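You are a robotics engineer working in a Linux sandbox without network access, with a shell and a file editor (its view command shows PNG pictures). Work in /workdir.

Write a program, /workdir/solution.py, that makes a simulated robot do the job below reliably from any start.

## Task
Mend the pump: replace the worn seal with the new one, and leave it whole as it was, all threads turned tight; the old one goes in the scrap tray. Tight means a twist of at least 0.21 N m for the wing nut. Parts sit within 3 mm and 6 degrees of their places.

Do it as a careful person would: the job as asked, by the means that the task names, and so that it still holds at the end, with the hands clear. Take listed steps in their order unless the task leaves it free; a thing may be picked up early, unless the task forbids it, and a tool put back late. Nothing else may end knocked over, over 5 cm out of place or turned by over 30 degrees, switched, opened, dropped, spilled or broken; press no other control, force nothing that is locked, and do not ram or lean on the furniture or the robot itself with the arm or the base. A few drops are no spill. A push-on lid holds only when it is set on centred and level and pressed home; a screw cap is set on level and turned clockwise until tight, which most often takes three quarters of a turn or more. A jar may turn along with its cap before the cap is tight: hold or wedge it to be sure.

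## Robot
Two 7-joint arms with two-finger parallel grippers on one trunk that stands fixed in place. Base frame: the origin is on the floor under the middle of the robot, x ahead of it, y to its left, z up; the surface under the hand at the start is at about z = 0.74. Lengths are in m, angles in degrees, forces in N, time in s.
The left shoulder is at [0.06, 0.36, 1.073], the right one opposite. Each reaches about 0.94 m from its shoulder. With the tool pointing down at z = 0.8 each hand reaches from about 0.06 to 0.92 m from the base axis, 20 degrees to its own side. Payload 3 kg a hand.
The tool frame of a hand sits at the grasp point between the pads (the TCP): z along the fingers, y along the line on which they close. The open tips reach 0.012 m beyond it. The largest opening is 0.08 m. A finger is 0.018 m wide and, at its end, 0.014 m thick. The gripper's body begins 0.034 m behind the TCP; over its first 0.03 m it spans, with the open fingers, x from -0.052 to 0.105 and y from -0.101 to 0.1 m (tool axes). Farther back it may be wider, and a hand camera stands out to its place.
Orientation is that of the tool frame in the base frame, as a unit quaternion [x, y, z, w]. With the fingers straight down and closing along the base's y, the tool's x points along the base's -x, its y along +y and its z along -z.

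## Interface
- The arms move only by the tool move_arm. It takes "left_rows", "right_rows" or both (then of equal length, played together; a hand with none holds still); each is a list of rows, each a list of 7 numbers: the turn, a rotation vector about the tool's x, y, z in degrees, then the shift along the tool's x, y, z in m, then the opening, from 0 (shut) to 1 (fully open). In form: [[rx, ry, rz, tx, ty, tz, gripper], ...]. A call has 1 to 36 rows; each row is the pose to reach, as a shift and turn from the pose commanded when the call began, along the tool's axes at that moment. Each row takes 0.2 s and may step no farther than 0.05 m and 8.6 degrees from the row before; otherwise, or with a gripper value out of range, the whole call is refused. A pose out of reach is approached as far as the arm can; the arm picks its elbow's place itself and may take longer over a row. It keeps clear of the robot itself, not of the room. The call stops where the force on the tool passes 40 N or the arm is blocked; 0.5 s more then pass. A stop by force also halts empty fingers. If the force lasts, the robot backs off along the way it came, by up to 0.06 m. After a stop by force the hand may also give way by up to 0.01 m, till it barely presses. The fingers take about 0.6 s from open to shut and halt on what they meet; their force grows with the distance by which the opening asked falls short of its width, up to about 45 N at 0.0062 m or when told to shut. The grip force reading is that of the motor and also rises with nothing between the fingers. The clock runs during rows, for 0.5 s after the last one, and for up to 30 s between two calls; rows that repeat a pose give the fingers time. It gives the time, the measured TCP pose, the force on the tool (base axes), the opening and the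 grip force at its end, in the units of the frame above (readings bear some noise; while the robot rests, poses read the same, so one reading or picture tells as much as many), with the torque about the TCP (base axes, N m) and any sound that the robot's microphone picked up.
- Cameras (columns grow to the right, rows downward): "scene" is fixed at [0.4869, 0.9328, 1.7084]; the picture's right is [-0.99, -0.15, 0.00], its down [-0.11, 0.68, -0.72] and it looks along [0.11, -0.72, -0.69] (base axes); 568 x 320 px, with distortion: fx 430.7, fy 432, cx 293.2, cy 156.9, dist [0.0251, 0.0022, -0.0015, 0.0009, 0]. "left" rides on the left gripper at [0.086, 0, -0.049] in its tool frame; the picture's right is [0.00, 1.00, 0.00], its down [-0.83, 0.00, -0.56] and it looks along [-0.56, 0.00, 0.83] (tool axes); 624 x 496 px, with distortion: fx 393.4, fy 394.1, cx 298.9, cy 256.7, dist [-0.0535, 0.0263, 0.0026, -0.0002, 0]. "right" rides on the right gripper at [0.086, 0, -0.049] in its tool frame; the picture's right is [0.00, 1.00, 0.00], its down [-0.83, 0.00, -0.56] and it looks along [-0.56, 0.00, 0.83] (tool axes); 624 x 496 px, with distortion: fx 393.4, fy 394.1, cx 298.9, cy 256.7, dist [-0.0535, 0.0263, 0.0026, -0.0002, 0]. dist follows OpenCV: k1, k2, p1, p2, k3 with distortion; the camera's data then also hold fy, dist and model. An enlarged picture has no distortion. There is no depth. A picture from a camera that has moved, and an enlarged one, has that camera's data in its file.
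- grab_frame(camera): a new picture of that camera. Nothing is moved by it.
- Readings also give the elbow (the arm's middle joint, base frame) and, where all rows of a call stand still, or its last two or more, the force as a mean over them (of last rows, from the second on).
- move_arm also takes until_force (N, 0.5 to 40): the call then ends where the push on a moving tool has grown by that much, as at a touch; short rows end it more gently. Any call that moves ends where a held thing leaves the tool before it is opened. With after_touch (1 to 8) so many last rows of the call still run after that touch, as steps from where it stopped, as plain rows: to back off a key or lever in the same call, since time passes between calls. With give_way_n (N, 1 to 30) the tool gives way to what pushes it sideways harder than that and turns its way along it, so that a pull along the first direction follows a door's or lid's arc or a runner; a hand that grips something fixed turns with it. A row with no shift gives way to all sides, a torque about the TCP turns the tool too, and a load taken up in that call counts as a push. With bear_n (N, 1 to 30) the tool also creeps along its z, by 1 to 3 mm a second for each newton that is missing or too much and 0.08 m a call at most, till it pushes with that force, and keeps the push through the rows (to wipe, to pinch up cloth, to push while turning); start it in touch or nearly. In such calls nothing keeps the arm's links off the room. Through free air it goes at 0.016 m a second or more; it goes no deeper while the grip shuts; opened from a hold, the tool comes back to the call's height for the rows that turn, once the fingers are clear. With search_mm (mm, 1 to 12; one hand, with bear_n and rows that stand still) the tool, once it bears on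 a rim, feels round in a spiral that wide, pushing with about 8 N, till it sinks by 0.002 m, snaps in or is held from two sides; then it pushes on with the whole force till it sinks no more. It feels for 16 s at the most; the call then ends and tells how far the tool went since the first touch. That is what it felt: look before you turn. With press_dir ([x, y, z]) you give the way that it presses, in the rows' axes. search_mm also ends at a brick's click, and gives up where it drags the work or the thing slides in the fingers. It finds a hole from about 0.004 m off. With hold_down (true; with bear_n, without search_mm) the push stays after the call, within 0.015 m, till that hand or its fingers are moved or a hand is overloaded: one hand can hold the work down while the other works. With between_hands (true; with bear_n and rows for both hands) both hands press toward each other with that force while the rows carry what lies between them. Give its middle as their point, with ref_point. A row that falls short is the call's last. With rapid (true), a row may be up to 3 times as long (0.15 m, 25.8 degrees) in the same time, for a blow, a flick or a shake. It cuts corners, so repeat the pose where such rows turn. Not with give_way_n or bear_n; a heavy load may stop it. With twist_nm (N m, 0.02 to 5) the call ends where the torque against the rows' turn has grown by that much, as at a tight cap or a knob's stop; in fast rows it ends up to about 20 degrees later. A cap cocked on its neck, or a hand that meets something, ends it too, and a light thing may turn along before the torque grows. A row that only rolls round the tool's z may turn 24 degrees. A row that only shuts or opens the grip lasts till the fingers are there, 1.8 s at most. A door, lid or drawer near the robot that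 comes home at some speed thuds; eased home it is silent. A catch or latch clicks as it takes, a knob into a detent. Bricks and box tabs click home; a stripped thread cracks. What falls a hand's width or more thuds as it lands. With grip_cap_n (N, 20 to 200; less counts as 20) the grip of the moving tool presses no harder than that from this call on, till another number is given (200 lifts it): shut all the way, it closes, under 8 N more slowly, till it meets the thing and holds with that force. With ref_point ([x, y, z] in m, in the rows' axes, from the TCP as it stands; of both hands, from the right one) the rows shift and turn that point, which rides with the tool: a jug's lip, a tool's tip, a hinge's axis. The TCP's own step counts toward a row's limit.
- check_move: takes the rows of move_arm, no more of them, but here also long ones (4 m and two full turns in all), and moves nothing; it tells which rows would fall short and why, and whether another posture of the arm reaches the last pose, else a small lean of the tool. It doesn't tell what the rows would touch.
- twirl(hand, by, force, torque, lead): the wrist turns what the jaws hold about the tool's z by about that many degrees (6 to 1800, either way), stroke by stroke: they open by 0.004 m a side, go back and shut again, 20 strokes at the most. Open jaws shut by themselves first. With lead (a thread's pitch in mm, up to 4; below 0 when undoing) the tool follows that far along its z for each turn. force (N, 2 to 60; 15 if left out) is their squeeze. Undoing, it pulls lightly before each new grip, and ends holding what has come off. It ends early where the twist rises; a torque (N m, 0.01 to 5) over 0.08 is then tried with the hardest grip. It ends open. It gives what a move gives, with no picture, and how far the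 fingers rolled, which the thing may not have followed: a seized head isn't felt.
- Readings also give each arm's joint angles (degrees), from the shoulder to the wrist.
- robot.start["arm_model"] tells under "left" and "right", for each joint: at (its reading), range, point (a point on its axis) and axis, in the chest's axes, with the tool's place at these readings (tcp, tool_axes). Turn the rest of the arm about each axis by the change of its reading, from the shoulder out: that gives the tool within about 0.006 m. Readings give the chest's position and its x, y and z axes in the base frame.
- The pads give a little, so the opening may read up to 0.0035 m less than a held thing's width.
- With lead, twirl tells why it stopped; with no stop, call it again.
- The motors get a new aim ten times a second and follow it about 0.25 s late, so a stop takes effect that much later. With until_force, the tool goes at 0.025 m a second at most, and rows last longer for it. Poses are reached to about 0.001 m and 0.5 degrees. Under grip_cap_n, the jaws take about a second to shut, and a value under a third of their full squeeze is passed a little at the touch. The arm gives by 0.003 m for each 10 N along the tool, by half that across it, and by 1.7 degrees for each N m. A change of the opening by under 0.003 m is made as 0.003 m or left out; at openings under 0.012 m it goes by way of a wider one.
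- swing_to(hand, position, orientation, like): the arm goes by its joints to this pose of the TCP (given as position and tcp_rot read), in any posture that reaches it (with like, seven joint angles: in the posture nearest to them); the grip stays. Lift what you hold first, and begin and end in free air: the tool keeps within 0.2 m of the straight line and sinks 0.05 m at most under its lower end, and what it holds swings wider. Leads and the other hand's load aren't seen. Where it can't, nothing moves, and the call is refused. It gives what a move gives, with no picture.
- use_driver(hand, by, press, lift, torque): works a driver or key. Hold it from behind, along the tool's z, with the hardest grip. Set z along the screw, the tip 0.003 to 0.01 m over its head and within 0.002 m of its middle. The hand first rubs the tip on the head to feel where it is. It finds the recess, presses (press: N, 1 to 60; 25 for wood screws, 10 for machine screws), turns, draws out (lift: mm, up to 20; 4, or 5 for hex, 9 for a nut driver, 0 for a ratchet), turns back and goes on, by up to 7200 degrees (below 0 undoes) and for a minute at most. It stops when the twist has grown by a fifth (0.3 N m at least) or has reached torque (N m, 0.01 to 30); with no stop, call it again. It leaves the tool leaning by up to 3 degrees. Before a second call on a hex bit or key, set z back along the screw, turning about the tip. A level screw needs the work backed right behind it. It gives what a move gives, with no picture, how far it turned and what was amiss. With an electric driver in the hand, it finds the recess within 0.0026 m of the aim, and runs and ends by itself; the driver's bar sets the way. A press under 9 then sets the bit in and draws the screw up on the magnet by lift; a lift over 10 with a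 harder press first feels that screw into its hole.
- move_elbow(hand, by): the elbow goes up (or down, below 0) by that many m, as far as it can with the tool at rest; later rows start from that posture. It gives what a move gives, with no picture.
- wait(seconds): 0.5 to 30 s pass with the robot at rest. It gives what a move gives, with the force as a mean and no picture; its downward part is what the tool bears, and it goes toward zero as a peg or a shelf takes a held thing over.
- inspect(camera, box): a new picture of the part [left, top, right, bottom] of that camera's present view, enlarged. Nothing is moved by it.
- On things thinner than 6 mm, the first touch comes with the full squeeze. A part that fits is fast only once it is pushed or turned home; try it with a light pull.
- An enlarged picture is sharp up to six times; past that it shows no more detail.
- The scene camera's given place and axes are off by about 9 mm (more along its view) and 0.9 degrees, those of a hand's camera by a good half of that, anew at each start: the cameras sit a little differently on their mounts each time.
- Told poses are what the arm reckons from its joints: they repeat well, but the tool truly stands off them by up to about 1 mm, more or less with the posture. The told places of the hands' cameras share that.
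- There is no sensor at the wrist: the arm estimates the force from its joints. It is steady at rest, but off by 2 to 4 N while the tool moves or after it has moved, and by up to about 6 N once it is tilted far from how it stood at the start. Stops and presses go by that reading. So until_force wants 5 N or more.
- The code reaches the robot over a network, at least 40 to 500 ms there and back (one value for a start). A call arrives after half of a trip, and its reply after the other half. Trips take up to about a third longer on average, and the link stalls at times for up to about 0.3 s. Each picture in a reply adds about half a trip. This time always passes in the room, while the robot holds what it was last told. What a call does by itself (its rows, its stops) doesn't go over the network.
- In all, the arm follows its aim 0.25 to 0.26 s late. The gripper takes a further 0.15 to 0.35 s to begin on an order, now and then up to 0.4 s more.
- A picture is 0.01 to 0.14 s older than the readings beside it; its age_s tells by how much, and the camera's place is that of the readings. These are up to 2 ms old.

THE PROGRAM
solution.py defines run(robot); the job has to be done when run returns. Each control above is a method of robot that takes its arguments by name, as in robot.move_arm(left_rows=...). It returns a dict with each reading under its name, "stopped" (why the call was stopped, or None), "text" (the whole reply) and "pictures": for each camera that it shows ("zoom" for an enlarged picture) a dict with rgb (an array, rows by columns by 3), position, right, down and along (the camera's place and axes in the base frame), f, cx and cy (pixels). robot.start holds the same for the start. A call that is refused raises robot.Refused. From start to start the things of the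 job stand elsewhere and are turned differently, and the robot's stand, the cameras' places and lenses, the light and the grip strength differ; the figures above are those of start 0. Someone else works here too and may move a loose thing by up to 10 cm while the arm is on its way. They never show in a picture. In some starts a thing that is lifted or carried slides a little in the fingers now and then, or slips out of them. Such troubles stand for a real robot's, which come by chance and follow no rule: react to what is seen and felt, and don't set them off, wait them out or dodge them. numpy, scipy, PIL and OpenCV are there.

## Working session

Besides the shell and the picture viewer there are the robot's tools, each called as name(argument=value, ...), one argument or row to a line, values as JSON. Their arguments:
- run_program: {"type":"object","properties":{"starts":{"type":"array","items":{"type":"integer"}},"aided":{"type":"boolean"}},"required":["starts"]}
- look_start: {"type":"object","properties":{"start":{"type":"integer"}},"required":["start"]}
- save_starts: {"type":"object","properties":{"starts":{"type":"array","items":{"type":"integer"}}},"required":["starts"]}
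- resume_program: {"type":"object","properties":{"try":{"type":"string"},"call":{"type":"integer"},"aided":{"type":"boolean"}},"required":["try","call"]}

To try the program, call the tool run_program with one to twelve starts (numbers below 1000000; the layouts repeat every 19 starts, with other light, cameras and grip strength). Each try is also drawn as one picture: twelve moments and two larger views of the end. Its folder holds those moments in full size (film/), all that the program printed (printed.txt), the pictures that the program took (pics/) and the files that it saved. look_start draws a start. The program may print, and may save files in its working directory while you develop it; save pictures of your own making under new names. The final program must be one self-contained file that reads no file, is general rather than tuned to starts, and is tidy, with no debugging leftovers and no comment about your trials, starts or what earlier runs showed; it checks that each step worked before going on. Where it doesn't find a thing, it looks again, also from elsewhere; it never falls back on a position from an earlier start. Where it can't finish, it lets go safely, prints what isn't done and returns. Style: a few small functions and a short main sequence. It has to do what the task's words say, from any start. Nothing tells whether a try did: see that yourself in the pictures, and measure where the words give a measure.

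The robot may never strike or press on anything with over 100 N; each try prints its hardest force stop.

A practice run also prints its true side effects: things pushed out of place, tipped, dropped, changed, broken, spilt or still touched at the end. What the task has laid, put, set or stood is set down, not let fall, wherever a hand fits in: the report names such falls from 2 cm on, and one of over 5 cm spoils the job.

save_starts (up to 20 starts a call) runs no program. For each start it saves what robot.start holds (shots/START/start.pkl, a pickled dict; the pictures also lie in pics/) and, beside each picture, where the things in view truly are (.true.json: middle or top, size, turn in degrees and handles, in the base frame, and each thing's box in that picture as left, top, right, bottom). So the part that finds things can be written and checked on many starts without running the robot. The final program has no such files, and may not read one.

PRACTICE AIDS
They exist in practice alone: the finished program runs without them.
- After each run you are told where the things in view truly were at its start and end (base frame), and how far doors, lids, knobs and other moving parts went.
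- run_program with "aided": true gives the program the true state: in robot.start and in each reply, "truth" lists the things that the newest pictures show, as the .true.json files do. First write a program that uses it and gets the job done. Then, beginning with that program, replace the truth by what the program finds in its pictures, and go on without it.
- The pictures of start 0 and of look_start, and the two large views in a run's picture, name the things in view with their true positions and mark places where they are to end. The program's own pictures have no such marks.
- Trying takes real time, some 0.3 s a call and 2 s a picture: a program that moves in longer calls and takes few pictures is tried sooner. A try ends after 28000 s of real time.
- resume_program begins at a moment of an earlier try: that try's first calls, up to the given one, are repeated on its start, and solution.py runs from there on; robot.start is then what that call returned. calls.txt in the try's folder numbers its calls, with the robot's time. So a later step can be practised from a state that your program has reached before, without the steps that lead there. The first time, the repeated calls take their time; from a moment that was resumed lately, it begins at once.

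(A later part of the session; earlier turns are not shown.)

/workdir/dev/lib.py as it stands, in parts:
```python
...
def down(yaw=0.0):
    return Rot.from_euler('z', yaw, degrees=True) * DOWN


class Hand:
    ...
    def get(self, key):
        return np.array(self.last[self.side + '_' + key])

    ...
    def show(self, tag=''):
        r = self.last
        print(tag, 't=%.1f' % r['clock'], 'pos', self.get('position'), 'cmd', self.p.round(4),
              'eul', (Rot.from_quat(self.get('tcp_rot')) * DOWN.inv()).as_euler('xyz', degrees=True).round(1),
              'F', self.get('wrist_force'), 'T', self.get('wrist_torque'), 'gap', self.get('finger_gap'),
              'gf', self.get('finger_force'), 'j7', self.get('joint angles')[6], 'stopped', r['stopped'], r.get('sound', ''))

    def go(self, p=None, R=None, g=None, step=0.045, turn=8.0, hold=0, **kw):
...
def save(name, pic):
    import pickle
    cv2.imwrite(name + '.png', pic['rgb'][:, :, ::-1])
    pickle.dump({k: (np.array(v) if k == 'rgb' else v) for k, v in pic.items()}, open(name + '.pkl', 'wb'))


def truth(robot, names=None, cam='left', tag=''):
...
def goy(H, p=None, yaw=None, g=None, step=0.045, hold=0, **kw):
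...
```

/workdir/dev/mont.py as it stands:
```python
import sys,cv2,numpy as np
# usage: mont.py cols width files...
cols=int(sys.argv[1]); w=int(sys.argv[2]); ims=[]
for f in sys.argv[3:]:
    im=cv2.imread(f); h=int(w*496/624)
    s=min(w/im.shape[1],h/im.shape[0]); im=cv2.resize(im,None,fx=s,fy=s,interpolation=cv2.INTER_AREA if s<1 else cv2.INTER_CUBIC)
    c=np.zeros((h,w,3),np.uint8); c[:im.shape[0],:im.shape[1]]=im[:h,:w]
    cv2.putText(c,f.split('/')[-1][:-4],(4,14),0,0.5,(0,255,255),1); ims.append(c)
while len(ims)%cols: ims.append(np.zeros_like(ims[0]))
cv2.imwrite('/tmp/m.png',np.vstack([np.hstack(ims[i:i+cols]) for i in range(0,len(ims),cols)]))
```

run_program(
  starts=[0],
  aided=true,
)

```text
start 0: the program ran to its end; ended at 315 s after 76 calls; force stops 0; side effects: none; picture: runs/007_start0/film.png
truly, at the start (base frame, m): new seal middle [0.571, -0.064, 0.747], turned 117.0 degrees; three eared casing middle [0.676, 0.16, 0.823], turned -90.0 degrees; impeller retainer middle [0.675, 0.16, 0.828], turned -90.0 degrees; wing nut middle [0.726, 0.16, 0.826], turned -90.0 degrees; wing nut middle [0.653, 0.206, 0.826], turned -90.0 degrees; wing nut middle [0.653, 0.114, 0.826], turned -90.0 degrees; scrap top [0.723, 0.007, 0.744], turned -88.0 degrees; scrap tray middle [0.723, 0.007, 0.751], turned -88.0 degrees; leaflet middle [0.931, 0.111, 0.873], turned -102.0 degrees
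truly, at the end (base frame, m): new seal middle [0.571, -0.064, 0.747], turned 117.0 degrees; vaned impeller middle [0.675, 0.16, 0.812], turned -90.0 degrees; three eared casing middle [0.701, 0.359, 0.771], turned -90.0 degrees; impeller retainer middle [0.675, 0.16, 0.828], turned -90.0 degrees; wing nut middle [0.62, 0.331, 0.748], turned 0.0 degrees; wing nut middle [0.5, 0.33, 0.748], turned 0.0 degrees; wing nut middle [0.561, 0.331, 0.748], turned 0.0 degrees; scrap top [0.723, 0.007, 0.744], turned -88.0 degrees; scrap tray middle [0.723, 0.007, 0.751], turned -88.0 degrees; leaflet middle [0.931, 0.111, 0.873], turned -102.0 degrees
]; wing nut [0.561, 0.331, 0.748] yaw 0.0 tilt 0 z [0.74, 0.757]; scrap tray [0.723, 0.007, 0.751] yaw -88.0 tilt 0 z [0.74, 0.762]; leaflet [0.931, 0.111, 0.873] yaw -102.0 tilt 0 z [0.74, 1.005]
down t=309.4 pos [0.7007 0.3593 0.7899] cmd [0.7007 0.3593 0.7899] eul [ 0.  -0.1 -0.3] F [-0.7 -1.3 -5.8] T [ 0.09 -0.08  0.15] gap 0.0339 gf 44.5 j7 -28.8 stopped stopped in row 9 (left hand): the force on the tool changed by as much as was asked; the commanded pose now lies on the row's line, as far along as the tool got 
[{'name': 'new seal', 'centre': [0.571, -0.064, 0.747], 'size': [0.024, 0.024, 0.014], 'yaw': 117.0, 'tilt': 0, 'foot_top_z': [0.74, 0.754]}, {'name': 'vaned impeller', 'centre': [0.675, 0.16, 0.812], 'size': [0.058, 0.058, 0.019], 'yaw': -90.0, 'tilt': 0, 'foot_top_z': [0.803, 0.821]}, {'name': 'three eared casing', 'centre': [0.701, 0.359, 0.771], 'size': [0.108, 0.118, 0.062], 'yaw': -90.0, 'tilt': 0, 'foot_top_z': [0.74, 0.802]}, {'name': 'impeller retainer', 'centre': [0.675, 0.16, 0.828], 'size': [0.018, 0.018, 0.013], 'yaw': -90.0, 'tilt': 0, 'foot_top_z': [0.822, 0.835]}, {'name': 'wing nut', 'centre': [0.62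, 0.331, 0.748], 'size': [0.029, 0.012, 0.017], 'yaw': 0.0, 'tilt': 0, 'foot_top_z': [0.74, 0.757]}, {'name': 'wing nut', 'centre': [0.5, 0.33, 0.748], 'size': [0.029, 0.012, 0.017], 'yaw': 0.0, 'tilt': 0, 'foot_top_z': [0.74, 0.757]}, {'name': 'wing nut', 'centre': [0.561, 0.331, 0.748], 'size': [0.029, 0.012, 0.017], 'yaw': 0.0, 'tilt': 0, 'foot_top_z': [0.74, 0.757]}, {'name': 'scrap', 'top': [0.723, 0.007, 0.744], 'size': [0.104, 0.084], 'yaw': -88.0}, {'name': 'scrap tray', 'centre': [0.723, 0.007, 0.751], 'size': [0.11, 0.09, 0.022], 'yaw': -88.0, 'tilt': 0, 'foot_top_z': [0.74, 0.762]}, {'name': 'leaflet', 'centre': [0.931, 0.111, 0.873], 'size': [0.42, 0.193, 0.265], 'yaw': -102.0, 'tilt': 0, 'foot_top_z': [0.74, 1.005]}]
  TRUTH c2 new seal [0.571, -0.064, 0.747] yaw 117.0 tilt 0 z [0.74, 0.754]; vaned impeller [0.675, 0.16, 0.812] yaw -90.0 tilt 0 z [0.803, 0.821]; three eared casing [0.701, 0.359, 0.771] yaw -90.0 tilt 0 z [0.74, 0.802]; impeller retainer [0.675, 0.16, 0.828] yaw -90.0 tilt 0 z [0.822, 0.835]; wing nut [0.62, 0.331, 0.748] yaw 0.0 tilt 0 z [0.74, 0.757]; wing nut [0.5, 0.33, 0.748] yaw 0.0 tilt 0 z [0.74, 0.757]; wing nut [0.561, 0.331, 0.748] yaw 0.0 tilt 0 z [0.74, 0.757]; scrap tray [0.723, 0.007, 0.751] yaw -88.0 tilt 0 z [0.74, 0.762]; leaflet [0.931, 0.111, 0.873] yaw -102.0 tilt 0 z [0.74, 1.005]
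```

```bash
cd /workdir/runs/007_start0; grep -v TRUTH printed.txt | cut -c1-200 | head -12; tail -4 calls.txt; python3 ../../dev/mont.py 2 624 nuts.png c0.png c1.png c2.png
```

```text
free after 13 86.8 -0.00010000000000076614 [-0.4 -1.2 -1.9]
down t=95.2 pos [0.5001 0.33   0.754 ] cmd [0.5001 0.33   0.754 ] eul [ 0.   0.  -0.2] F [-1.2  0.   0.4] T [ 0.07 -0.25  0.24] gap 0.0109 gf 44.9 j7 -29.0 stopped stopped in row 5 (left hand): the fo
free after 13 184.1 -0.0006000000000007111 [-1.1 -0.4 -1.3]
down t=192.7 pos [0.5603 0.3297 0.7544] cmd [0.5603 0.3297 0.7544] eul [0.1 0.1 0.3] F [-0.7 -0.4  1.1] T [ 0.01 -0.13  0.1 ] gap 0.0109 gf 44.9 j7 -33.6 stopped stopped in row 6 (left hand): the forc
free after 13 282.1 -0.00010000000000076614 [-0.6 -1.7 -0.4]
down t=290.5 pos [0.6193 0.331  0.754 ] cmd [0.6193 0.331  0.754 ] eul [-0.  -0.2  0.1] F [ 0.  -0.9 -0.5] T [ 0.31 -0.01  0.14] gap 0.0109 gf 44.5 j7 -32.8 stopped stopped in row 6 (left hand): the f
 t=297.5 pos [0.6754 0.1596 0.8421] cmd [0.6757 0.16   0.842 ] eul [ 0.1 -0.1 -0.3] F [-0.6 -0.5 -0.1] T [ 0.06 -0.1   0.11] gap 0.048 gf 0.1 j7 -7.7 stopped None 
 t=299.3 pos [0.6756 0.16   0.842 ] cmd [0.6757 0.16   0.842 ] eul [ 0.  -0.1 -0.3] F [-1.1  0.1  0. ] T [ 0.18 -0.22  0.08] gap 0.0339 gf 45.0 j7 -7.9 stopped None 
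 t=301.1 pos [0.6755 0.1591 0.8479] cmd [0.6757 0.16   0.85  ] eul [ 0.1 -0.1 -0.3] F [-0.9 -0.5 -6.9] T [ 0.04 -0.18  0.02] gap 0.0339 gf 45.4 j7 -7.5 stopped None 
 t=303.1 pos [0.6755 0.1593 0.8997] cmd [0.6757 0.16   0.9   ] eul [ 0.1  0.  -0.3] F [-1.  -0.5 -8.4] T [ 0.08 -0.2   0.03] gap 0.0339 gf 44.7 j7 -5.6 stopped None 
down t=309.4 pos [0.7007 0.3593 0.7899] cmd [0.7007 0.3593 0.7899] eul [ 0.  -0.1 -0.3] F [-0.7 -1.3 -5.8] T [ 0.09 -0.08  0.15] gap 0.0339 gf 44.5 j7 -28.8 stopped stopped in row 9 (left hand): the f
[{'name': 'new seal', 'centre': [0.571, -0.064, 0.747], 'size': [0.024, 0.024, 0.014], 'yaw': 117.0, 'tilt': 0, 'foot_top_z': [0.74, 0.754]}, {'name': 'vaned impeller', 'centre': [0.675, 0.16, 0.812],
73 312.2 s move_arm
74 314.1 s move_arm
75 314.4 s grab_frame
76 314.9 s grab_frame
```

View /tmp/m.png

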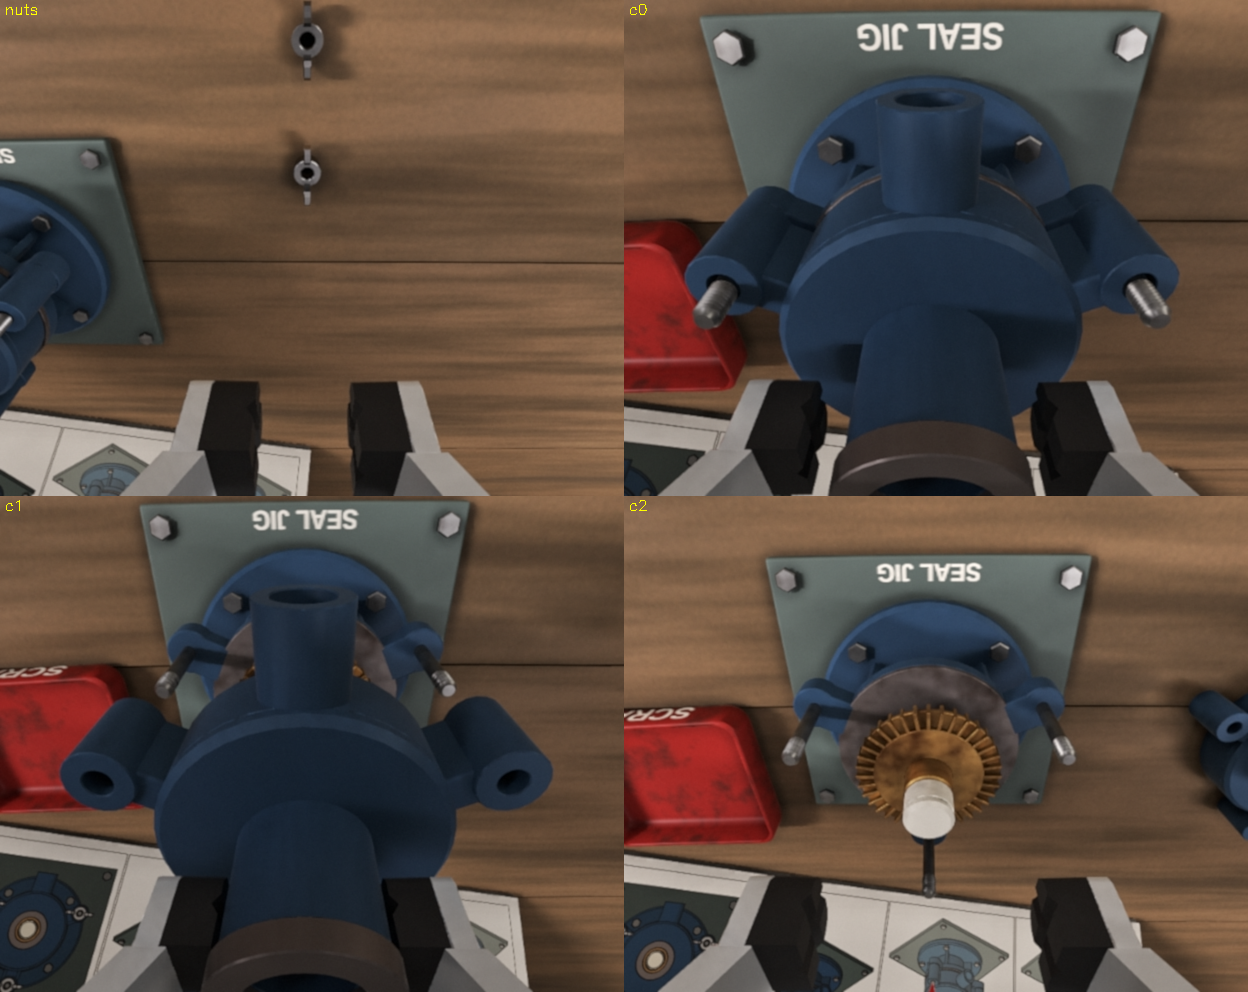

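```bash
cd /workdir && cat >> dev/lib.py <<'EOF'


def zoom(robot, name, box=(200, 280, 400, 440), cam='left'):
    pic = robot.inspect(camera=cam, box=list(box))['pictures']['zoom']
    save(name, pic)
    return pic


def zoom_at(robot, L, name, P, half=0.025, cam='left'):
    P = np.array(P, float)
    c = L.R.inv().apply(P - L.p) - [0.086, 0, -0.049]
    x, y, z = c @ [0, 1, 0], c @ [-0.827, 0, -0.562], c @ [-0.562, 0, 0.827]
    u, v, h = 299 + 393.4 * x / z, 257 + 394 * y / z, 393 * half / z
    return zoom(robot, name, [int(max(0, u - h * 1.25)), int(max(0, v - h)), int(min(624, u + h * 1.25)), int(min(496, v + h))], cam)
EOF
cat > dev/e1.py <<'EOF'
def run(robot):
    L = Hand(robot, 'left'); L.yaw = 0
    c = np.array([0.6757, 0.160, 0.0])
    L.p = c + [-0.02, 0, 0.89]; L.R = down(0); L.g = 0.6
    zoom_at(robot, L, 'r0', c + [0, 0, 0.82], 0.03)
    goy(L, c + [0, 0, 0.87], g=0.4)
    goy(L, c + [0, 0, 0.836], hold=1); L.show()
    goy(L, g=0); L.show()
    for k in range(8):
        goy(L, L.p + [0, 0, 0.002]); L.show('pull')
    goy(L, c + [0, 0, 0.87], step=0.01); L.show()
    truth(robot, ['retainer', 'impeller'], tag='r1')
    q = np.array([0.50, 0.25, 0.0])
    goy(L, q + [0, 0, 0.87])
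    goy(L, q + [0, 0, 0.762])
    goy(L, q + [0, 0, 0.745], step=0.002, until_force=5); L.show('down')
    goy(L, g=0.4)
    goy(L, q + [0, 0, 0.87])
    goy(L, c + [0.03, 0, 0.87])
    zoom_at(robot, L, 'i0', c + [0, 0, 0.825], 0.015)
    goy(L, c + [0, 0, 0.87])
    zoom_at(robot, L, 'i1', c + [0, 0, 0.825], 0.015)
    goy(L, c + [0, 0, 0.823], hold=1); L.show()
    goy(L, g=0); L.show()
    for k in range(5):
        goy(L, L.p + [0, 0, 0.002]); L.show('pull')
    goy(L, c + [0, 0, 0.87], step=0.01); L.show()
    truth(robot, ['retainer', 'impeller', 'seal'], tag='i2')
    q = np.array([0.50, 0.16, 0.0])
    goy(L, q + [0, 0, 0.87])
    goy(L, q + [0, 0, 0.77])
    goy(L, q + [0, 0, 0.745], step=0.002, until_force=5); L.show('down')
    goy(L, g=0.4)
    goy(L, q + [0, 0, 0.80])
    goy(L, q + [0.07, 0, 0.85])
    zoom_at(robot, L, 'i3', q + [0, 0, 0.755], 0.02)
    goy(L, c + [0.0, 0, 0.87])
    zoom_at(robot, L, 's0', c + [0, 0, 0.815], 0.025)
    truth(robot, ['retainer', 'impeller', 'seal'], tag='s1')
    goy(L, c + [0.0, 0, 0.871])
EOF
cat dev/lib.py dev/e1.py > solution.py
```

```text
(no output)
```

resume_program(
  try="runs/007_start0",
  call=74,
  aided=true,
)

```text
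start 0: the program ran to its end; ended at 366 s after 43 calls; force stops 1, the hardest at 40 N; side effects: none; picture: runs/008_start0/film.png
truly, at the start (base frame, m): new seal middle [0.571, -0.064, 0.747], turned 117.0 degrees; three eared casing middle [0.676, 0.16, 0.823], turned -90.0 degrees; impeller retainer middle [0.675, 0.16, 0.828], turned -90.0 degrees; wing nut middle [0.726, 0.16, 0.826], turned -90.0 degrees; wing nut middle [0.653, 0.206, 0.826], turned -90.0 degrees; wing nut middle [0.653, 0.114, 0.826], turned -90.0 degrees; scrap top [0.723, 0.007, 0.744], turned -88.0 degrees; scrap tray middle [0.723, 0.007, 0.751], turned -88.0 degrees; leaflet middle [0.931, 0.111, 0.873], turned -102.0 degrees
truly, at the end (base frame, m): new seal middle [0.571, -0.064, 0.747], turned 117.0 degrees; vaned impeller middle [0.5, 0.161, 0.763], turned -89.0 degrees; three eared casing middle [0.701, 0.359, 0.771], turned -90.0 degrees; impeller retainer middle [0.5, 0.25, 0.747], turned -90.0 degrees; wing nut middle [0.62, 0.331, 0.748], turned 0.0 degrees; wing nut middle [0.5, 0.33, 0.748], turned 0.0 degrees; wing nut middle [0.561, 0.331, 0.748], turned 0.0 degrees; scrap top [0.723, 0.007, 0.744], turned -88.0 degrees; scrap tray middle [0.723, 0.007, 0.751], turned -88.0 degrees; leaflet middle [0.931, 0.111, 0.873], turned -102.0 degrees
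d [0.6757 0.16   0.87  ] eul [ 0.  -0.1 -0.2] F [-3.   0.2 -0.9] T [ 0.01 -0.38  0.06] gap 0.0172 gf 45.1 j7 -6.9 stopped None 
  TRUTH r1 vaned impeller [0.675, 0.16, 0.812] yaw -90.0 tilt 0 z [0.803, 0.821]; impeller retainer [0.675, 0.16, 0.863] yaw -90.0 tilt 1 z [0.856, 0.869]
down t=336.3 pos [0.5008 0.2498 0.7542] cmd [0.5008 0.2498 0.7542] eul [ 0.  -0.1 -0.2] F [-0.5  1.   0.7] T [-0.01 -0.11  0.08] gap 0.0172 gf 44.9 j7 -28.6 stopped stopped in row 7 (left hand): the force on the tool changed by as much as was asked; the commanded pose now lies on the row's line, as far along as the tool got 
 t=344.5 pos [0.6756 0.1609 0.8224] cmd [0.6757 0.16   0.823 ] eul [ 0.  -0.1 -0.2] F [-1.4  0.1  1.6] T [-0.06 -0.16  0.14] gap 0.032 gf 0.0 j7 -8.4 stopped None 
 t=346.0 pos [0.6755 0.1605 0.8224] cmd [0.6757 0.16   0.823 ] eul [ 0.  -0.1 -0.3] F [-1.4 -0.2  1.5] T [-0.08 -0.11  0.12] gap 0.0179 gf 45.0 j7 -8.4 stopped None 
pull t=347.0 pos [0.6753 0.1605 0.8241] cmd [0.6757 0.16   0.825 ] eul [ 0.  -0.1 -0.3] F [-0.6  0.  -0.6] T [-0.03 -0.08  0.14] gap 0.0179 gf 44.3 j7 -8.3 stopped None 
pull t=348.0 pos [0.6751 0.1604 0.827 ] cmd [0.6757 0.16   0.827 ] eul [ 0.  -0.1 -0.3] F [-0.5 -0.7 -2.1] T [0.08 0.01 0.09] gap 0.0179 gf 44.9 j7 -8.2 stopped None 
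pull t=349.1 pos [0.6751 0.1602 0.8285] cmd [0.6757 0.16   0.829 ] eul [ 0.  -0.1 -0.3] F [-0.9 -0.4 -1.8] T [ 0.04 -0.05  0.09] gap 0.0179 gf 44.9 j7 -8.1 stopped None 
pull t=350.1 pos [0.6753 0.1602 0.83  ] cmd [0.6757 0.16   0.831 ] eul [ 0.  -0.1 -0.3] F [-1.4 -0.3 -2. ] T [ 0.02 -0.1   0.08] gap 0.0179 gf 44.8 j7 -8.0 stopped None 
pull t=351.1 pos [0.6752 0.1602 0.8325] cmd [0.6757 0.16   0.833 ] eul [ 0.  -0.1 -0.3] F [-2.2 -0.6 -2.3] T [ 0.02 -0.17  0.01] gap 0.0179 gf 45.1 j7 -7.9 stopped None 
 t=352.7 pos [0.6757 0.1606 0.8696] cmd [0.6757 0.16   0.87  ] eul [ 0.1 -0.1 -0.3] F [ 0.1 -0.3 -2.2] T [ 0.03 -0.02  0.03] gap 0.0179 gf 45.7 j7 -6.3 stopped None 
  TRUTH i2 new seal [0.571, -0.064, 0.747] yaw 117.0 tilt 0 z [0.74, 0.754]; vaned impeller [0.676, 0.161, 0.859] yaw -90.0 tilt 0 z [0.85, 0.868]
down t=358.1 pos [0.5001 0.1606 0.7731] cmd [0.5001 0.1606 0.7731] eul [ 0.  -0.1 -0.3] F [-0.3 -0.6 -0.8] T [0.16 0.02 0.06] gap 0.0179 gf 45.4 j7 -13.1 stopped stopped in row 3 (left hand): the force on the tool changed by as much as was asked; the commanded pose now lies on the row's line, as far along as the tool got 
  TRUTH s1 new seal [0.571, -0.064, 0.747] yaw 117.0 tilt 0 z [0.74, 0.754]
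```

```bash
cd /workdir; ls runs
```

```text
002_start0
003_start0
004_start0
005_start0
006_start0
007_start0
008_start0
```

```bash
cd /workdir/runs/008_start0; grep -v TRUTH printed.txt | cut -c1-150 | head -11; grep -n "stopped the\|stopped st" printed.txt | cut -c1-60; head -3 calls.txt; tail -2 calls.txt; python3 ../../dev/mont.py 3 560 r0.png i0.png i1.png i3.png s0.png s1.png
```

```text
 t=317.4 pos [0.6755 0.1601 0.8361] cmd [0.6757 0.16   0.836 ] eul [ 0.  -0.1 -0.2] F [ 0.4 -0.2 -0.1] T [ 0.01 -0.05  0.06] gap 0.032 gf 0.0 j7 -7.9 
 t=319.2 pos [0.6756 0.1601 0.836 ] cmd [0.6757 0.16   0.836 ] eul [ 0.  -0.1 -0.2] F [ 0.4 -0.1 -0.1] T [-0.01 -0.04  0.05] gap 0.0172 gf 45.2 j7 -7.
pull t=320.2 pos [0.6755 0.1601 0.8361] cmd [0.6757 0.16   0.838 ] eul [ 0.  -0.1 -0.2] F [ 1.5 -0.5 -4.8] T [ 0.   -0.05  0.06] gap 0.0172 gf 45.2 j7
pull t=321.3 pos [0.6756 0.1601 0.8361] cmd [0.6757 0.16   0.84  ] eul [ 0.   0.  -0.2] F [  1.7  -0.5 -10.8] T [-0.02 -0.07  0.05] gap 0.0172 gf 45.3
pull t=322.3 pos [0.6756 0.1601 0.8361] cmd [0.6757 0.16   0.842 ] eul [ 0.   0.  -0.2] F [  1.9  -0.9 -17.1] T [-0.01 -0.07  0.05] gap 0.0172 gf 44.8
pull t=324.1 pos [0.6751 0.1598 0.8433] cmd [0.6757 0.16   0.844 ] eul [ 0.  -0.1 -0.2] F [ 0.4 -0.5 -0.2] T [ 0.05 -0.07  0.12] gap 0.0172 gf 45.1 j7
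pull t=325.9 pos [0.6761 0.1603 0.8461] cmd [0.6757 0.16   0.846 ] eul [ 0.  -0.1 -0.2] F [ 0.  -0.2 -0.9] T [ 0.02 -0.08  0.03] gap 0.0172 gf 45.1 j7
pull t=326.9 pos [0.6759 0.1599 0.848 ] cmd [0.6757 0.16   0.848 ] eul [ 0.  -0.1 -0.2] F [-0.6 -0.1 -0.9] T [-0.01 -0.15  0.  ] gap 0.0172 gf 44.6 j7
pull t=327.9 pos [0.676  0.1602 0.85  ] cmd [0.6757 0.16   0.85  ] eul [ 0.  -0.1 -0.2] F [-0.5 -0.3 -1.4] T [ 0.09 -0.13 -0.02] gap 0.0172 gf 45.3 j7
pull t=328.9 pos [0.676  0.1599 0.8521] cmd [0.6757 0.16   0.852 ] eul [ 0.  -0.1 -0.2] F [-0.1  0.  -1. ] T [ 0.08 -0.11  0.  ] gap 0.0172 gf 45.1 j7
 t=330.2 pos [0.6758 0.1603 0.8703] cmd [0.6757 0.16   0.87  ] eul [ 0.  -0.1 -0.2] F [-3.   0.2 -0.9] T [ 0.01 -0.38  0.06] gap 0.0172 gf 45.1 j7 -6.
13:down t=336.3 pos [0.5008 0.2498 0.7542] cmd [0.5008 0.249
23:down t=358.1 pos [0.5001 0.1606 0.7731] cmd [0.5001 0.160
1 3.1 s move_arm
2 7.3 s move_arm
3 14.0 s move_arm
116 364.4 s grab_frame
117 365.6 s move_arm
```

View /tmp/m.png

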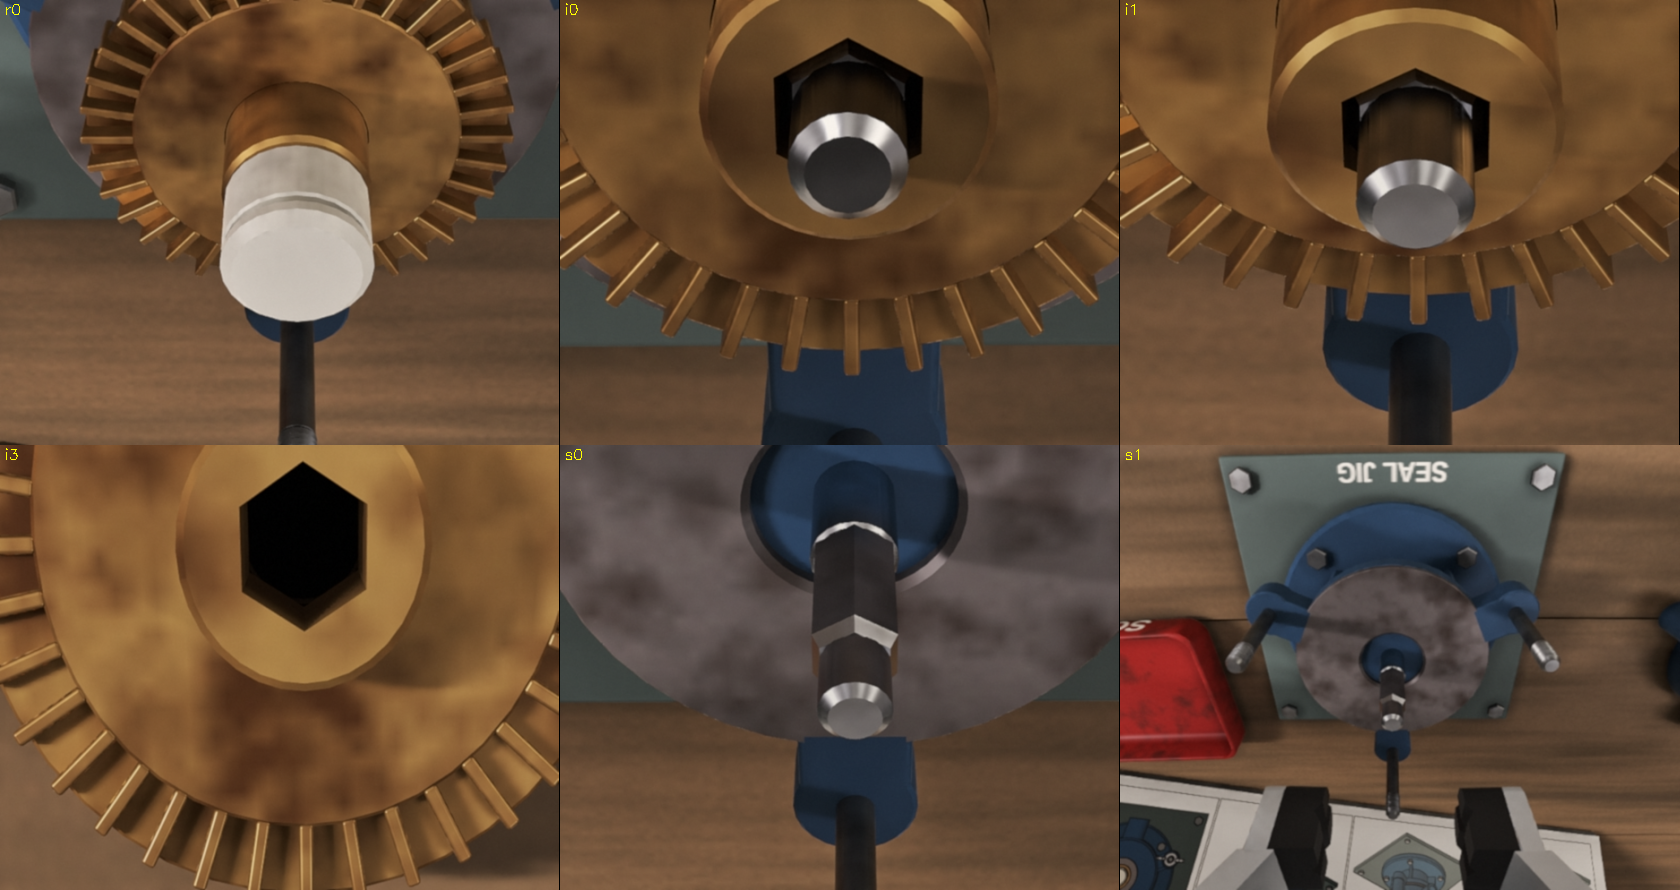

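```bash
cd /workdir && sed -n '96,112p' runs/008_start0/calls.txt; cat > dev/e1.py <<'EOF'
def run(robot):
    L = Hand(robot, 'left'); L.yaw = 0
    R = Hand(robot, 'right')
    c = np.array([0.6757, 0.160, 0.0])
    L.p = c + [0, 0, 0.871]; L.R = down(0); L.g = 0.4
    q = np.array([0.50, 0.1605, 0.0])
    goy(L, q + [0, 0, 0.87])
    goy(L, q + [0, 0, 0.773], hold=1)
    goy(L, g=0); L.show()
    goy(L, [0.5, 0.05, 0.95]); L.show()
    R.go([0.5, -0.12, 0.90], Rot.from_euler('x', 80, degrees=True) * down(90)); R.show()
    print(robot.grab_frame(camera='right')['truth'])
    truth(robot, ['impeller', 'seal'], cam='right', tag='u0')
    zoom_at(robot, R, 'u1', [0.5, 0.05, 0.93], 0.035, 'right')
    goy(L, [0.5, 0.05, 1.0]); L.show()
    truth(robot, ['impeller', 'seal'], cam='right', tag='u2')
    zoom_at(robot, R, 'u3', [0.5, 0.05, 0.98], 0.035, 'right')
EOF
cat dev/lib.py dev/e1.py > solution.py
```

```text
96 342.6 s move_arm
97 342.9 s inspect
98 344.5 s move_arm
99 346.0 s move_arm
100 347.0 s move_arm
101 348.0 s move_arm
102 349.1 s move_arm
103 350.1 s move_arm
104 351.1 s move_arm
105 352.7 s move_arm
106 353.1 s grab_frame
107 355.0 s move_arm
108 356.7 s move_arm
109 358.1 s move_arm
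110 359.3 s move_arm
111 360.3 s move_arm
112 361.6 s move_arm
```

resume_program(
  try="runs/008_start0",
  call=117,
  aided=true,
)

```text
start 0: the program ran to its end; ended at 380 s after 11 calls; force stops 2, the hardest at 40 N; side effects: ps impeller is still touched; picture: runs/009_start0/film.png
truly, at the start (base frame, m): new seal middle [0.571, -0.064, 0.747], turned 117.0 degrees; three eared casing middle [0.676, 0.16, 0.823], turned -90.0 degrees; impeller retainer middle [0.675, 0.16, 0.828], turned -90.0 degrees; wing nut middle [0.726, 0.16, 0.826], turned -90.0 degrees; wing nut middle [0.653, 0.206, 0.826], turned -90.0 degrees; wing nut middle [0.653, 0.114, 0.826], turned -90.0 degrees; scrap top [0.723, 0.007, 0.744], turned -88.0 degrees; scrap tray middle [0.723, 0.007, 0.751], turned -88.0 degrees; leaflet middle [0.931, 0.111, 0.873], turned -102.0 degrees
truly, at the end (base frame, m): new seal middle [0.571, -0.064, 0.747], turned 117.0 degrees; vaned impeller middle [0.5, 0.048, 0.989], turned -89.0 degrees; three eared casing middle [0.701, 0.359, 0.771], turned -90.0 degrees; impeller retainer middle [0.5, 0.25, 0.747], turned -90.0 degrees; wing nut middle [0.62, 0.331, 0.748], turned 0.0 degrees; wing nut middle [0.5, 0.33, 0.748], turned 0.0 degrees; wing nut middle [0.561, 0.331, 0.748], turned 0.0 degrees; worn seal middle [0.5, 0.049, 0.973], turned -89.0 degrees; scrap top [0.723, 0.007, 0.744], turned -88.0 degrees; scrap tray middle [0.723, 0.007, 0.751], turned -88.0 degrees
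 t=370.4 pos [0.4998 0.1619 0.7733] cmd [0.4998 0.162  0.7732] eul [ 0.2  0.2 -0.2] F [ 0.2 -1.3  0.1] T [ 0.16 -0.14  0.09] gap 0.0179 gf 45.2 j7 -12.5 stopped None 
 t=372.2 pos [0.4998 0.0489 0.9499] cmd [0.5  0.05 0.95] eul [ 0.3  0.2 -0.2] F [ 0.2  1.2 -2.2] T [-0.21 -0.08  0.06] gap 0.0179 gf 45.2 j7 18.4 stopped None 
 t=376.1 pos [ 0.5    -0.1208  0.9004] cmd [ 0.5  -0.12  0.9 ] eul [ -0.3 -80.3  90.4] F [ 0.3  1.  -0.1] T [ 0.25  0.56 -0.36] gap 0.08 gf 0.0 j7 -157.7 stopped None 
[{'name': 'new seal', 'centre': [0.571, -0.064, 0.747], 'size': [0.024, 0.024, 0.014], 'yaw': 117.0, 'tilt': 0, 'foot_top_z': [0.74, 0.754]}, {'name': 'vaned impeller', 'centre': [0.5, 0.049, 0.939], 'size': [0.058, 0.058, 0.019], 'yaw': -89.0, 'tilt': 0, 'foot_top_z': [0.93, 0.949]}, {'name': 'three eared casing', 'centre': [0.701, 0.359, 0.771], 'size': [0.108, 0.118, 0.062], 'yaw': -90.0, 'tilt': 0, 'foot_top_z': [0.74, 0.802]}, {'name': 'impeller retainer', 'centre': [0.5, 0.25, 0.747], 'size': [0.018, 0.018, 0.013], 'yaw': -90.0, 'tilt': 0, 'foot_top_z': [0.74, 0.753]}, {'name': 'wing nut', 'centre': [0.62, 0.331, 0.748], 'size': [0.029, 0.012, 0.017], 'yaw': 0.0, 'tilt': 0, 'foot_top_z': [0.74, 0.757]}, {'name': 'wing nut', 'centre': [0.5, 0.33, 0.748], 'size': [0.029, 0.012, 0.017], 'yaw': 0.0, 'tilt': 0, 'foot_top_z': [0.74, 0.757]}, {'name': 'wing nut', 'centre': [0.561, 0.331, 0.748], 'size': [0.029, 0.012, 0.017], 'yaw': 0.0, 'tilt': 0, 'foot_top_z': [0.74, 0.757]}, {'name': 'worn seal', 'centre': [0.5, 0.049, 0.923], 'size': [0.024, 0.024, 0.014], 'yaw': -89.0, 'tilt': 0, 'foot_top_z': [0.916, 0.93]}, {'name': 'leaflet', 'centre': [0.931, 0.111, 0.873], 'size': [0.42, 0.193, 0.265], 'yaw': -102.0, 'tilt': 0, 'foot_top_z': [0.74, 1.005]}]
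  TRUTH u0 new seal [0.571, -0.064, 0.747] yaw 117.0 tilt 0 z [0.74, 0.754]; vaned impeller [0.5, 0.049, 0.939] yaw -89.0 tilt 0 z [0.93, 0.949]; impeller retainer [0.5, 0.25, 0.747] yaw -90.0 tilt 0 z [0.74, 0.753]; worn seal [0.5, 0.049, 0.923] yaw -89.0 tilt 0 z [0.916, 0.93]
 t=378.8 pos [0.5    0.0484 0.9994] cmd [0.5  0.05 1.  ] eul [ 0.3  0.2 -0.2] F [-0.5 -0.7 -2.4] T [ 0.1  -0.11  0.04] gap 0.0179 gf 45.7 j7 24.6 stopped None 
  TRUTH u2 new seal [0.571, -0.064, 0.747] yaw 117.0 tilt 0 z [0.74, 0.754]; vaned impeller [0.5, 0.048, 0.989] yaw -89.0 tilt 0 z [0.98, 0.999]; impeller retainer [0.5, 0.25, 0.747] yaw -90.0 tilt 0 z [0.74, 0.753]; worn seal [0.5, 0.049, 0.973] yaw -89.0 tilt 0 z [0.966, 0.98]
```

```bash
cd /workdir/runs/009_start0;  python3 ../../dev/mont.py 2 560 u0.png u1.png u2.png u3.png
```

```text
(no output)
```

View /tmp/m.png

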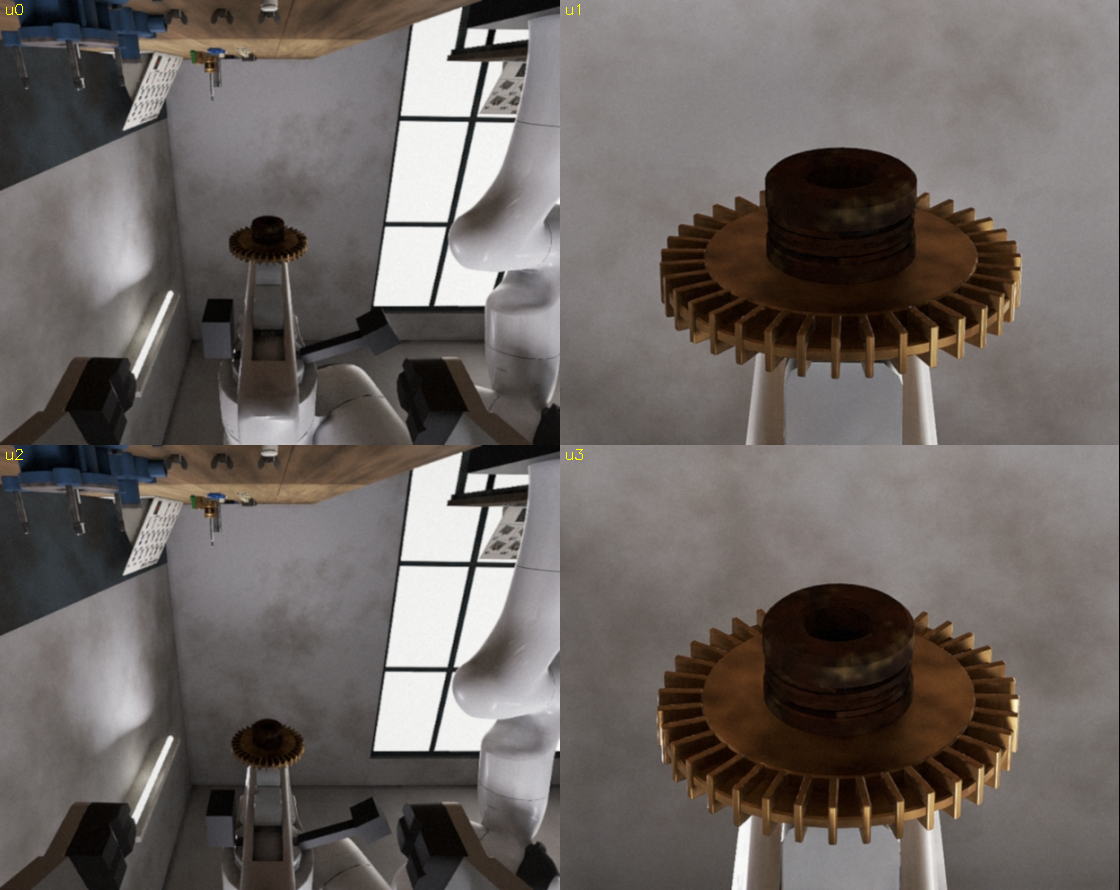

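```bash
cd /workdir && cat > dev/e1.py <<'EOF'
def run(robot):
    L = Hand(robot, 'left'); L.yaw = 0
    R = Hand(robot, 'right')
    c = np.array([0.6757, 0.160, 0.0])
    L.p = c + [0, 0, 0.871]; L.R = down(0); L.g = 0.4
    q = np.array([0.50, 0.1605, 0.0])
    goy(L, q + [0, 0, 0.87])
    goy(L, q + [0, 0, 0.785]); goy(L, q + [0, 0, 0.7755], step=0.005)
    goy(L, g=0); L.show()
    goy(L, q + [0, 0, 0.90])
    m = np.array([0.45, 0.0, 0.92])
    L.go(m, Rot.from_euler('x', -90, degrees=True) * down(-90)); L.show(); print(L.get('joint angles'), L.get('elbow'))
    R.go(m + [0, -0.12, 0], Rot.from_euler('x', 90, degrees=True) * down(90), 0.6); R.show(); print(R.get('joint angles'), R.get('elbow'))
    truth(robot, ['impeller', 'seal'], cam='right', tag='h0')
    save('hs', robot.grab_frame(camera='scene')['pictures']['scene'])
    R.go(m + [0, -0.045, 0]); R.go(m + [0, -0.0365, 0], step=0.003); R.show()
    R.go(g=0); R.show()
    truth(robot, ['impeller', 'seal'], cam='right', tag='h1')
    for k in range(8):
        R.go(R.p + [0, -0.002, 0]); R.show('pull'); print('      L', R.last['left_position'], R.last['left_wrist_force'])
    R.go(m + [0, -0.12, 0])
    truth(robot, ['impeller', 'seal'], cam='right', tag='h2')
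    R.go([0.6, -0.05, 0.88], down(0)); R.yaw = 0
    goy(R, [0.723, 0.007, 0.88]); goy(R, [0.723, 0.007, 0.77]); goy(R, [0.723, 0.007, 0.75], step=0.002, until_force=5); R.show('tray')
    goy(R, g=0.4); goy(R, [0.723, 0.007, 0.88])
    truth(robot, ['seal', 'tray'], cam='right', tag='h3')
    goy(R, [0.5, -0.3, 0.95])
    L.go(q + [0, 0, 0.90], down(0))
    goy(L, q + [0, 0, 0.77]); goy(L, q + [0, 0, 0.75], step=0.002, until_force=5); L.show('imp down')
    goy(L, g=0.4); goy(L, q + [0, 0, 0.88])
    s = np.array([0.571, -0.064, 0])
    goy(L, s + [0, 0, 0.88], g=0.5); goy(L, s + [0, 0, 0.77]); goy(L, s + [0, 0, 0.7575], step=0.005)
    goy(L, g=0); L.show('seal')
    truth(robot, ['seal'], tag='h4')
    goy(L, s + [0, 0, 0.86]); goy(L, c + [0, 0, 0.86], hold=1); L.show()
    truth(robot, ['seal'], tag='h5')
EOF
cat dev/lib.py dev/e1.py > solution.py
```

```text
(no output)
```

resume_program(
  try="runs/008_start0",
  call=117,
  aided=true,
)

```text
start 0: the program ran to its end; ended at 435 s after 44 calls; force stops 0; side effects: ps seal is still touched; picture: runs/010_start0/film.png
truly, at the start (base frame, m): new seal middle [0.571, -0.064, 0.747], turned 117.0 degrees; three eared casing middle [0.676, 0.16, 0.823], turned -90.0 degrees; impeller retainer middle [0.675, 0.16, 0.828], turned -90.0 degrees; wing nut middle [0.726, 0.16, 0.826], turned -90.0 degrees; wing nut middle [0.653, 0.206, 0.826], turned -90.0 degrees; wing nut middle [0.653, 0.114, 0.826], turned -90.0 degrees; scrap top [0.723, 0.007, 0.744], turned -88.0 degrees; scrap tray middle [0.723, 0.007, 0.751], turned -88.0 degrees; leaflet middle [0.931, 0.111, 0.873], turned -102.0 degrees
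truly, at the end (base frame, m): new seal middle [0.676, 0.159, 0.852], turned 114.0 degrees; vaned impeller middle [0.5, 0.163, 0.763], turned -86.0 degrees; three eared casing middle [0.701, 0.359, 0.771], turned -90.0 degrees; impeller retainer middle [0.5, 0.25, 0.747], turned -90.0 degrees; wing nut middle [0.62, 0.331, 0.748], turned 0.0 degrees; wing nut middle [0.5, 0.33, 0.748], turned 0.0 degrees; wing nut middle [0.561, 0.331, 0.748], turned 0.0 degrees; scrap top [0.723, 0.006, 0.744], turned -88.0 degrees; scrap tray middle [0.723, 0.006, 0.751], turned -88.0 degrees; leaflet middle [0.931, 0.111, 0.873], turned -102.0 degrees
  L [0.4491, 0.0011, 0.9191] [-0.7, 0.1, -0.6]
pull t=393.0 pos [ 0.4497 -0.0492  0.92  ] cmd [ 0.45   -0.0485  0.92  ] eul [135.  -89.8 -45. ] F [ 0.8 -0.2 -0.8] T [ 0.22  0.57 -0.39] gap 0.0 gf 30.8 j7 -163.4 stopped None 
      L [0.4491, 0.0011, 0.9191] [-0.9, 0.1, -0.5]
pull t=394.0 pos [ 0.4497 -0.051   0.92  ] cmd [ 0.45   -0.0505  0.92  ] eul [135.  -89.8 -45. ] F [-0.2 -0.2  1. ] T [ 0.06  0.6  -0.5 ] gap 0.0 gf 30.8 j7 -163.4 stopped None 
      L [0.4491, 0.0011, 0.9191] [-1.0, 0.0, -0.5]
pull t=395.0 pos [ 0.4502 -0.0531  0.9201] cmd [ 0.45   -0.0525  0.92  ] eul [135.  -89.8 -45. ] F [-0.9  1.3  0.7] T [ 0.11  0.53 -0.51] gap 0.0 gf 30.6 j7 -163.3 stopped None 
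      L [0.4491, 0.0011, 0.9191] [-0.7, 0.0, -0.6]
  TRUTH h2 new seal [0.571, -0.064, 0.747] yaw 117.0 tilt 0 z [0.74, 0.754]; vaned impeller [0.449, -0.012, 0.919] yaw 179.0 tilt 89 z [0.889, 0.948]; impeller retainer [0.5, 0.25, 0.747] yaw -90.0 tilt 0 z [0.74, 0.753]; worn seal [0.5, 0.161, 0.747] yaw -89.0 tilt 0 z [0.74, 0.754]
tray t=407.0 pos [0.723  0.0069 0.7561] cmd [0.723  0.0069 0.7561] eul [0.  0.  0.2] F [-0.1  3.8 -0.5] T [-0.29  0.01  0.06] gap 0.0 gf 30.8 j7 19.8 stopped stopped in row 11 (right hand): the force on the tool changed by as much as was asked; the commanded pose now lies on the row's line, as far along as the tool got 
  TRUTH h3 new seal [0.571, -0.064, 0.747] yaw 117.0 tilt 0 z [0.74, 0.754]; worn seal [0.5, 0.161, 0.747] yaw -89.0 tilt 0 z [0.74, 0.754]; scrap tray [0.723, 0.006, 0.751] yaw -88.0 tilt 0 z [0.74, 0.762]
imp down t=419.8 pos [0.5011 0.1625 0.7737] cmd [0.5011 0.1625 0.7737] eul [ 0.5 -0.5 -0.2] F [-2.2  1.1  2.1] T [-0.01 -0.31  0.15] gap 0.0179 gf 44.8 j7 -9.8 stopped stopped in row 2 (left hand): the force on the tool changed by as much as was asked; the commanded pose now lies on the row's line, as far along as the tool got 
seal t=430.6 pos [ 0.5703 -0.0644  0.7559] cmd [ 0.571  -0.064   0.7575] eul [ 0.6 -0.5 -0.2] F [-1.2 -0.7  0.6] T [ 0.03 -0.09  0.26] gap 0.0218 gf 45.0 j7 15.8 stopped None 
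  TRUTH h4 new seal [0.571, -0.064, 0.747] yaw 114.0 tilt 1 z [0.74, 0.754]; worn seal [0.5, 0.161, 0.747] yaw -88.0 tilt 0 z [0.74, 0.754]
 t=434.8 pos [0.6748 0.1597 0.8611] cmd [0.6757 0.16   0.86  ] eul [ 0.5 -0.3 -0.1] F [-1.4 -0.9  0.4] T [ 0.12 -0.19  0.05] gap 0.0218 gf 44.9 j7 -4.6 stopped None 
  TRUTH h5 new seal [0.675, 0.159, 0.852] yaw 114.0 tilt 1 z [0.845, 0.859]; worn seal [0.5, 0.161, 0.747] yaw -88.0 tilt 0 z [0.74, 0.754]
```

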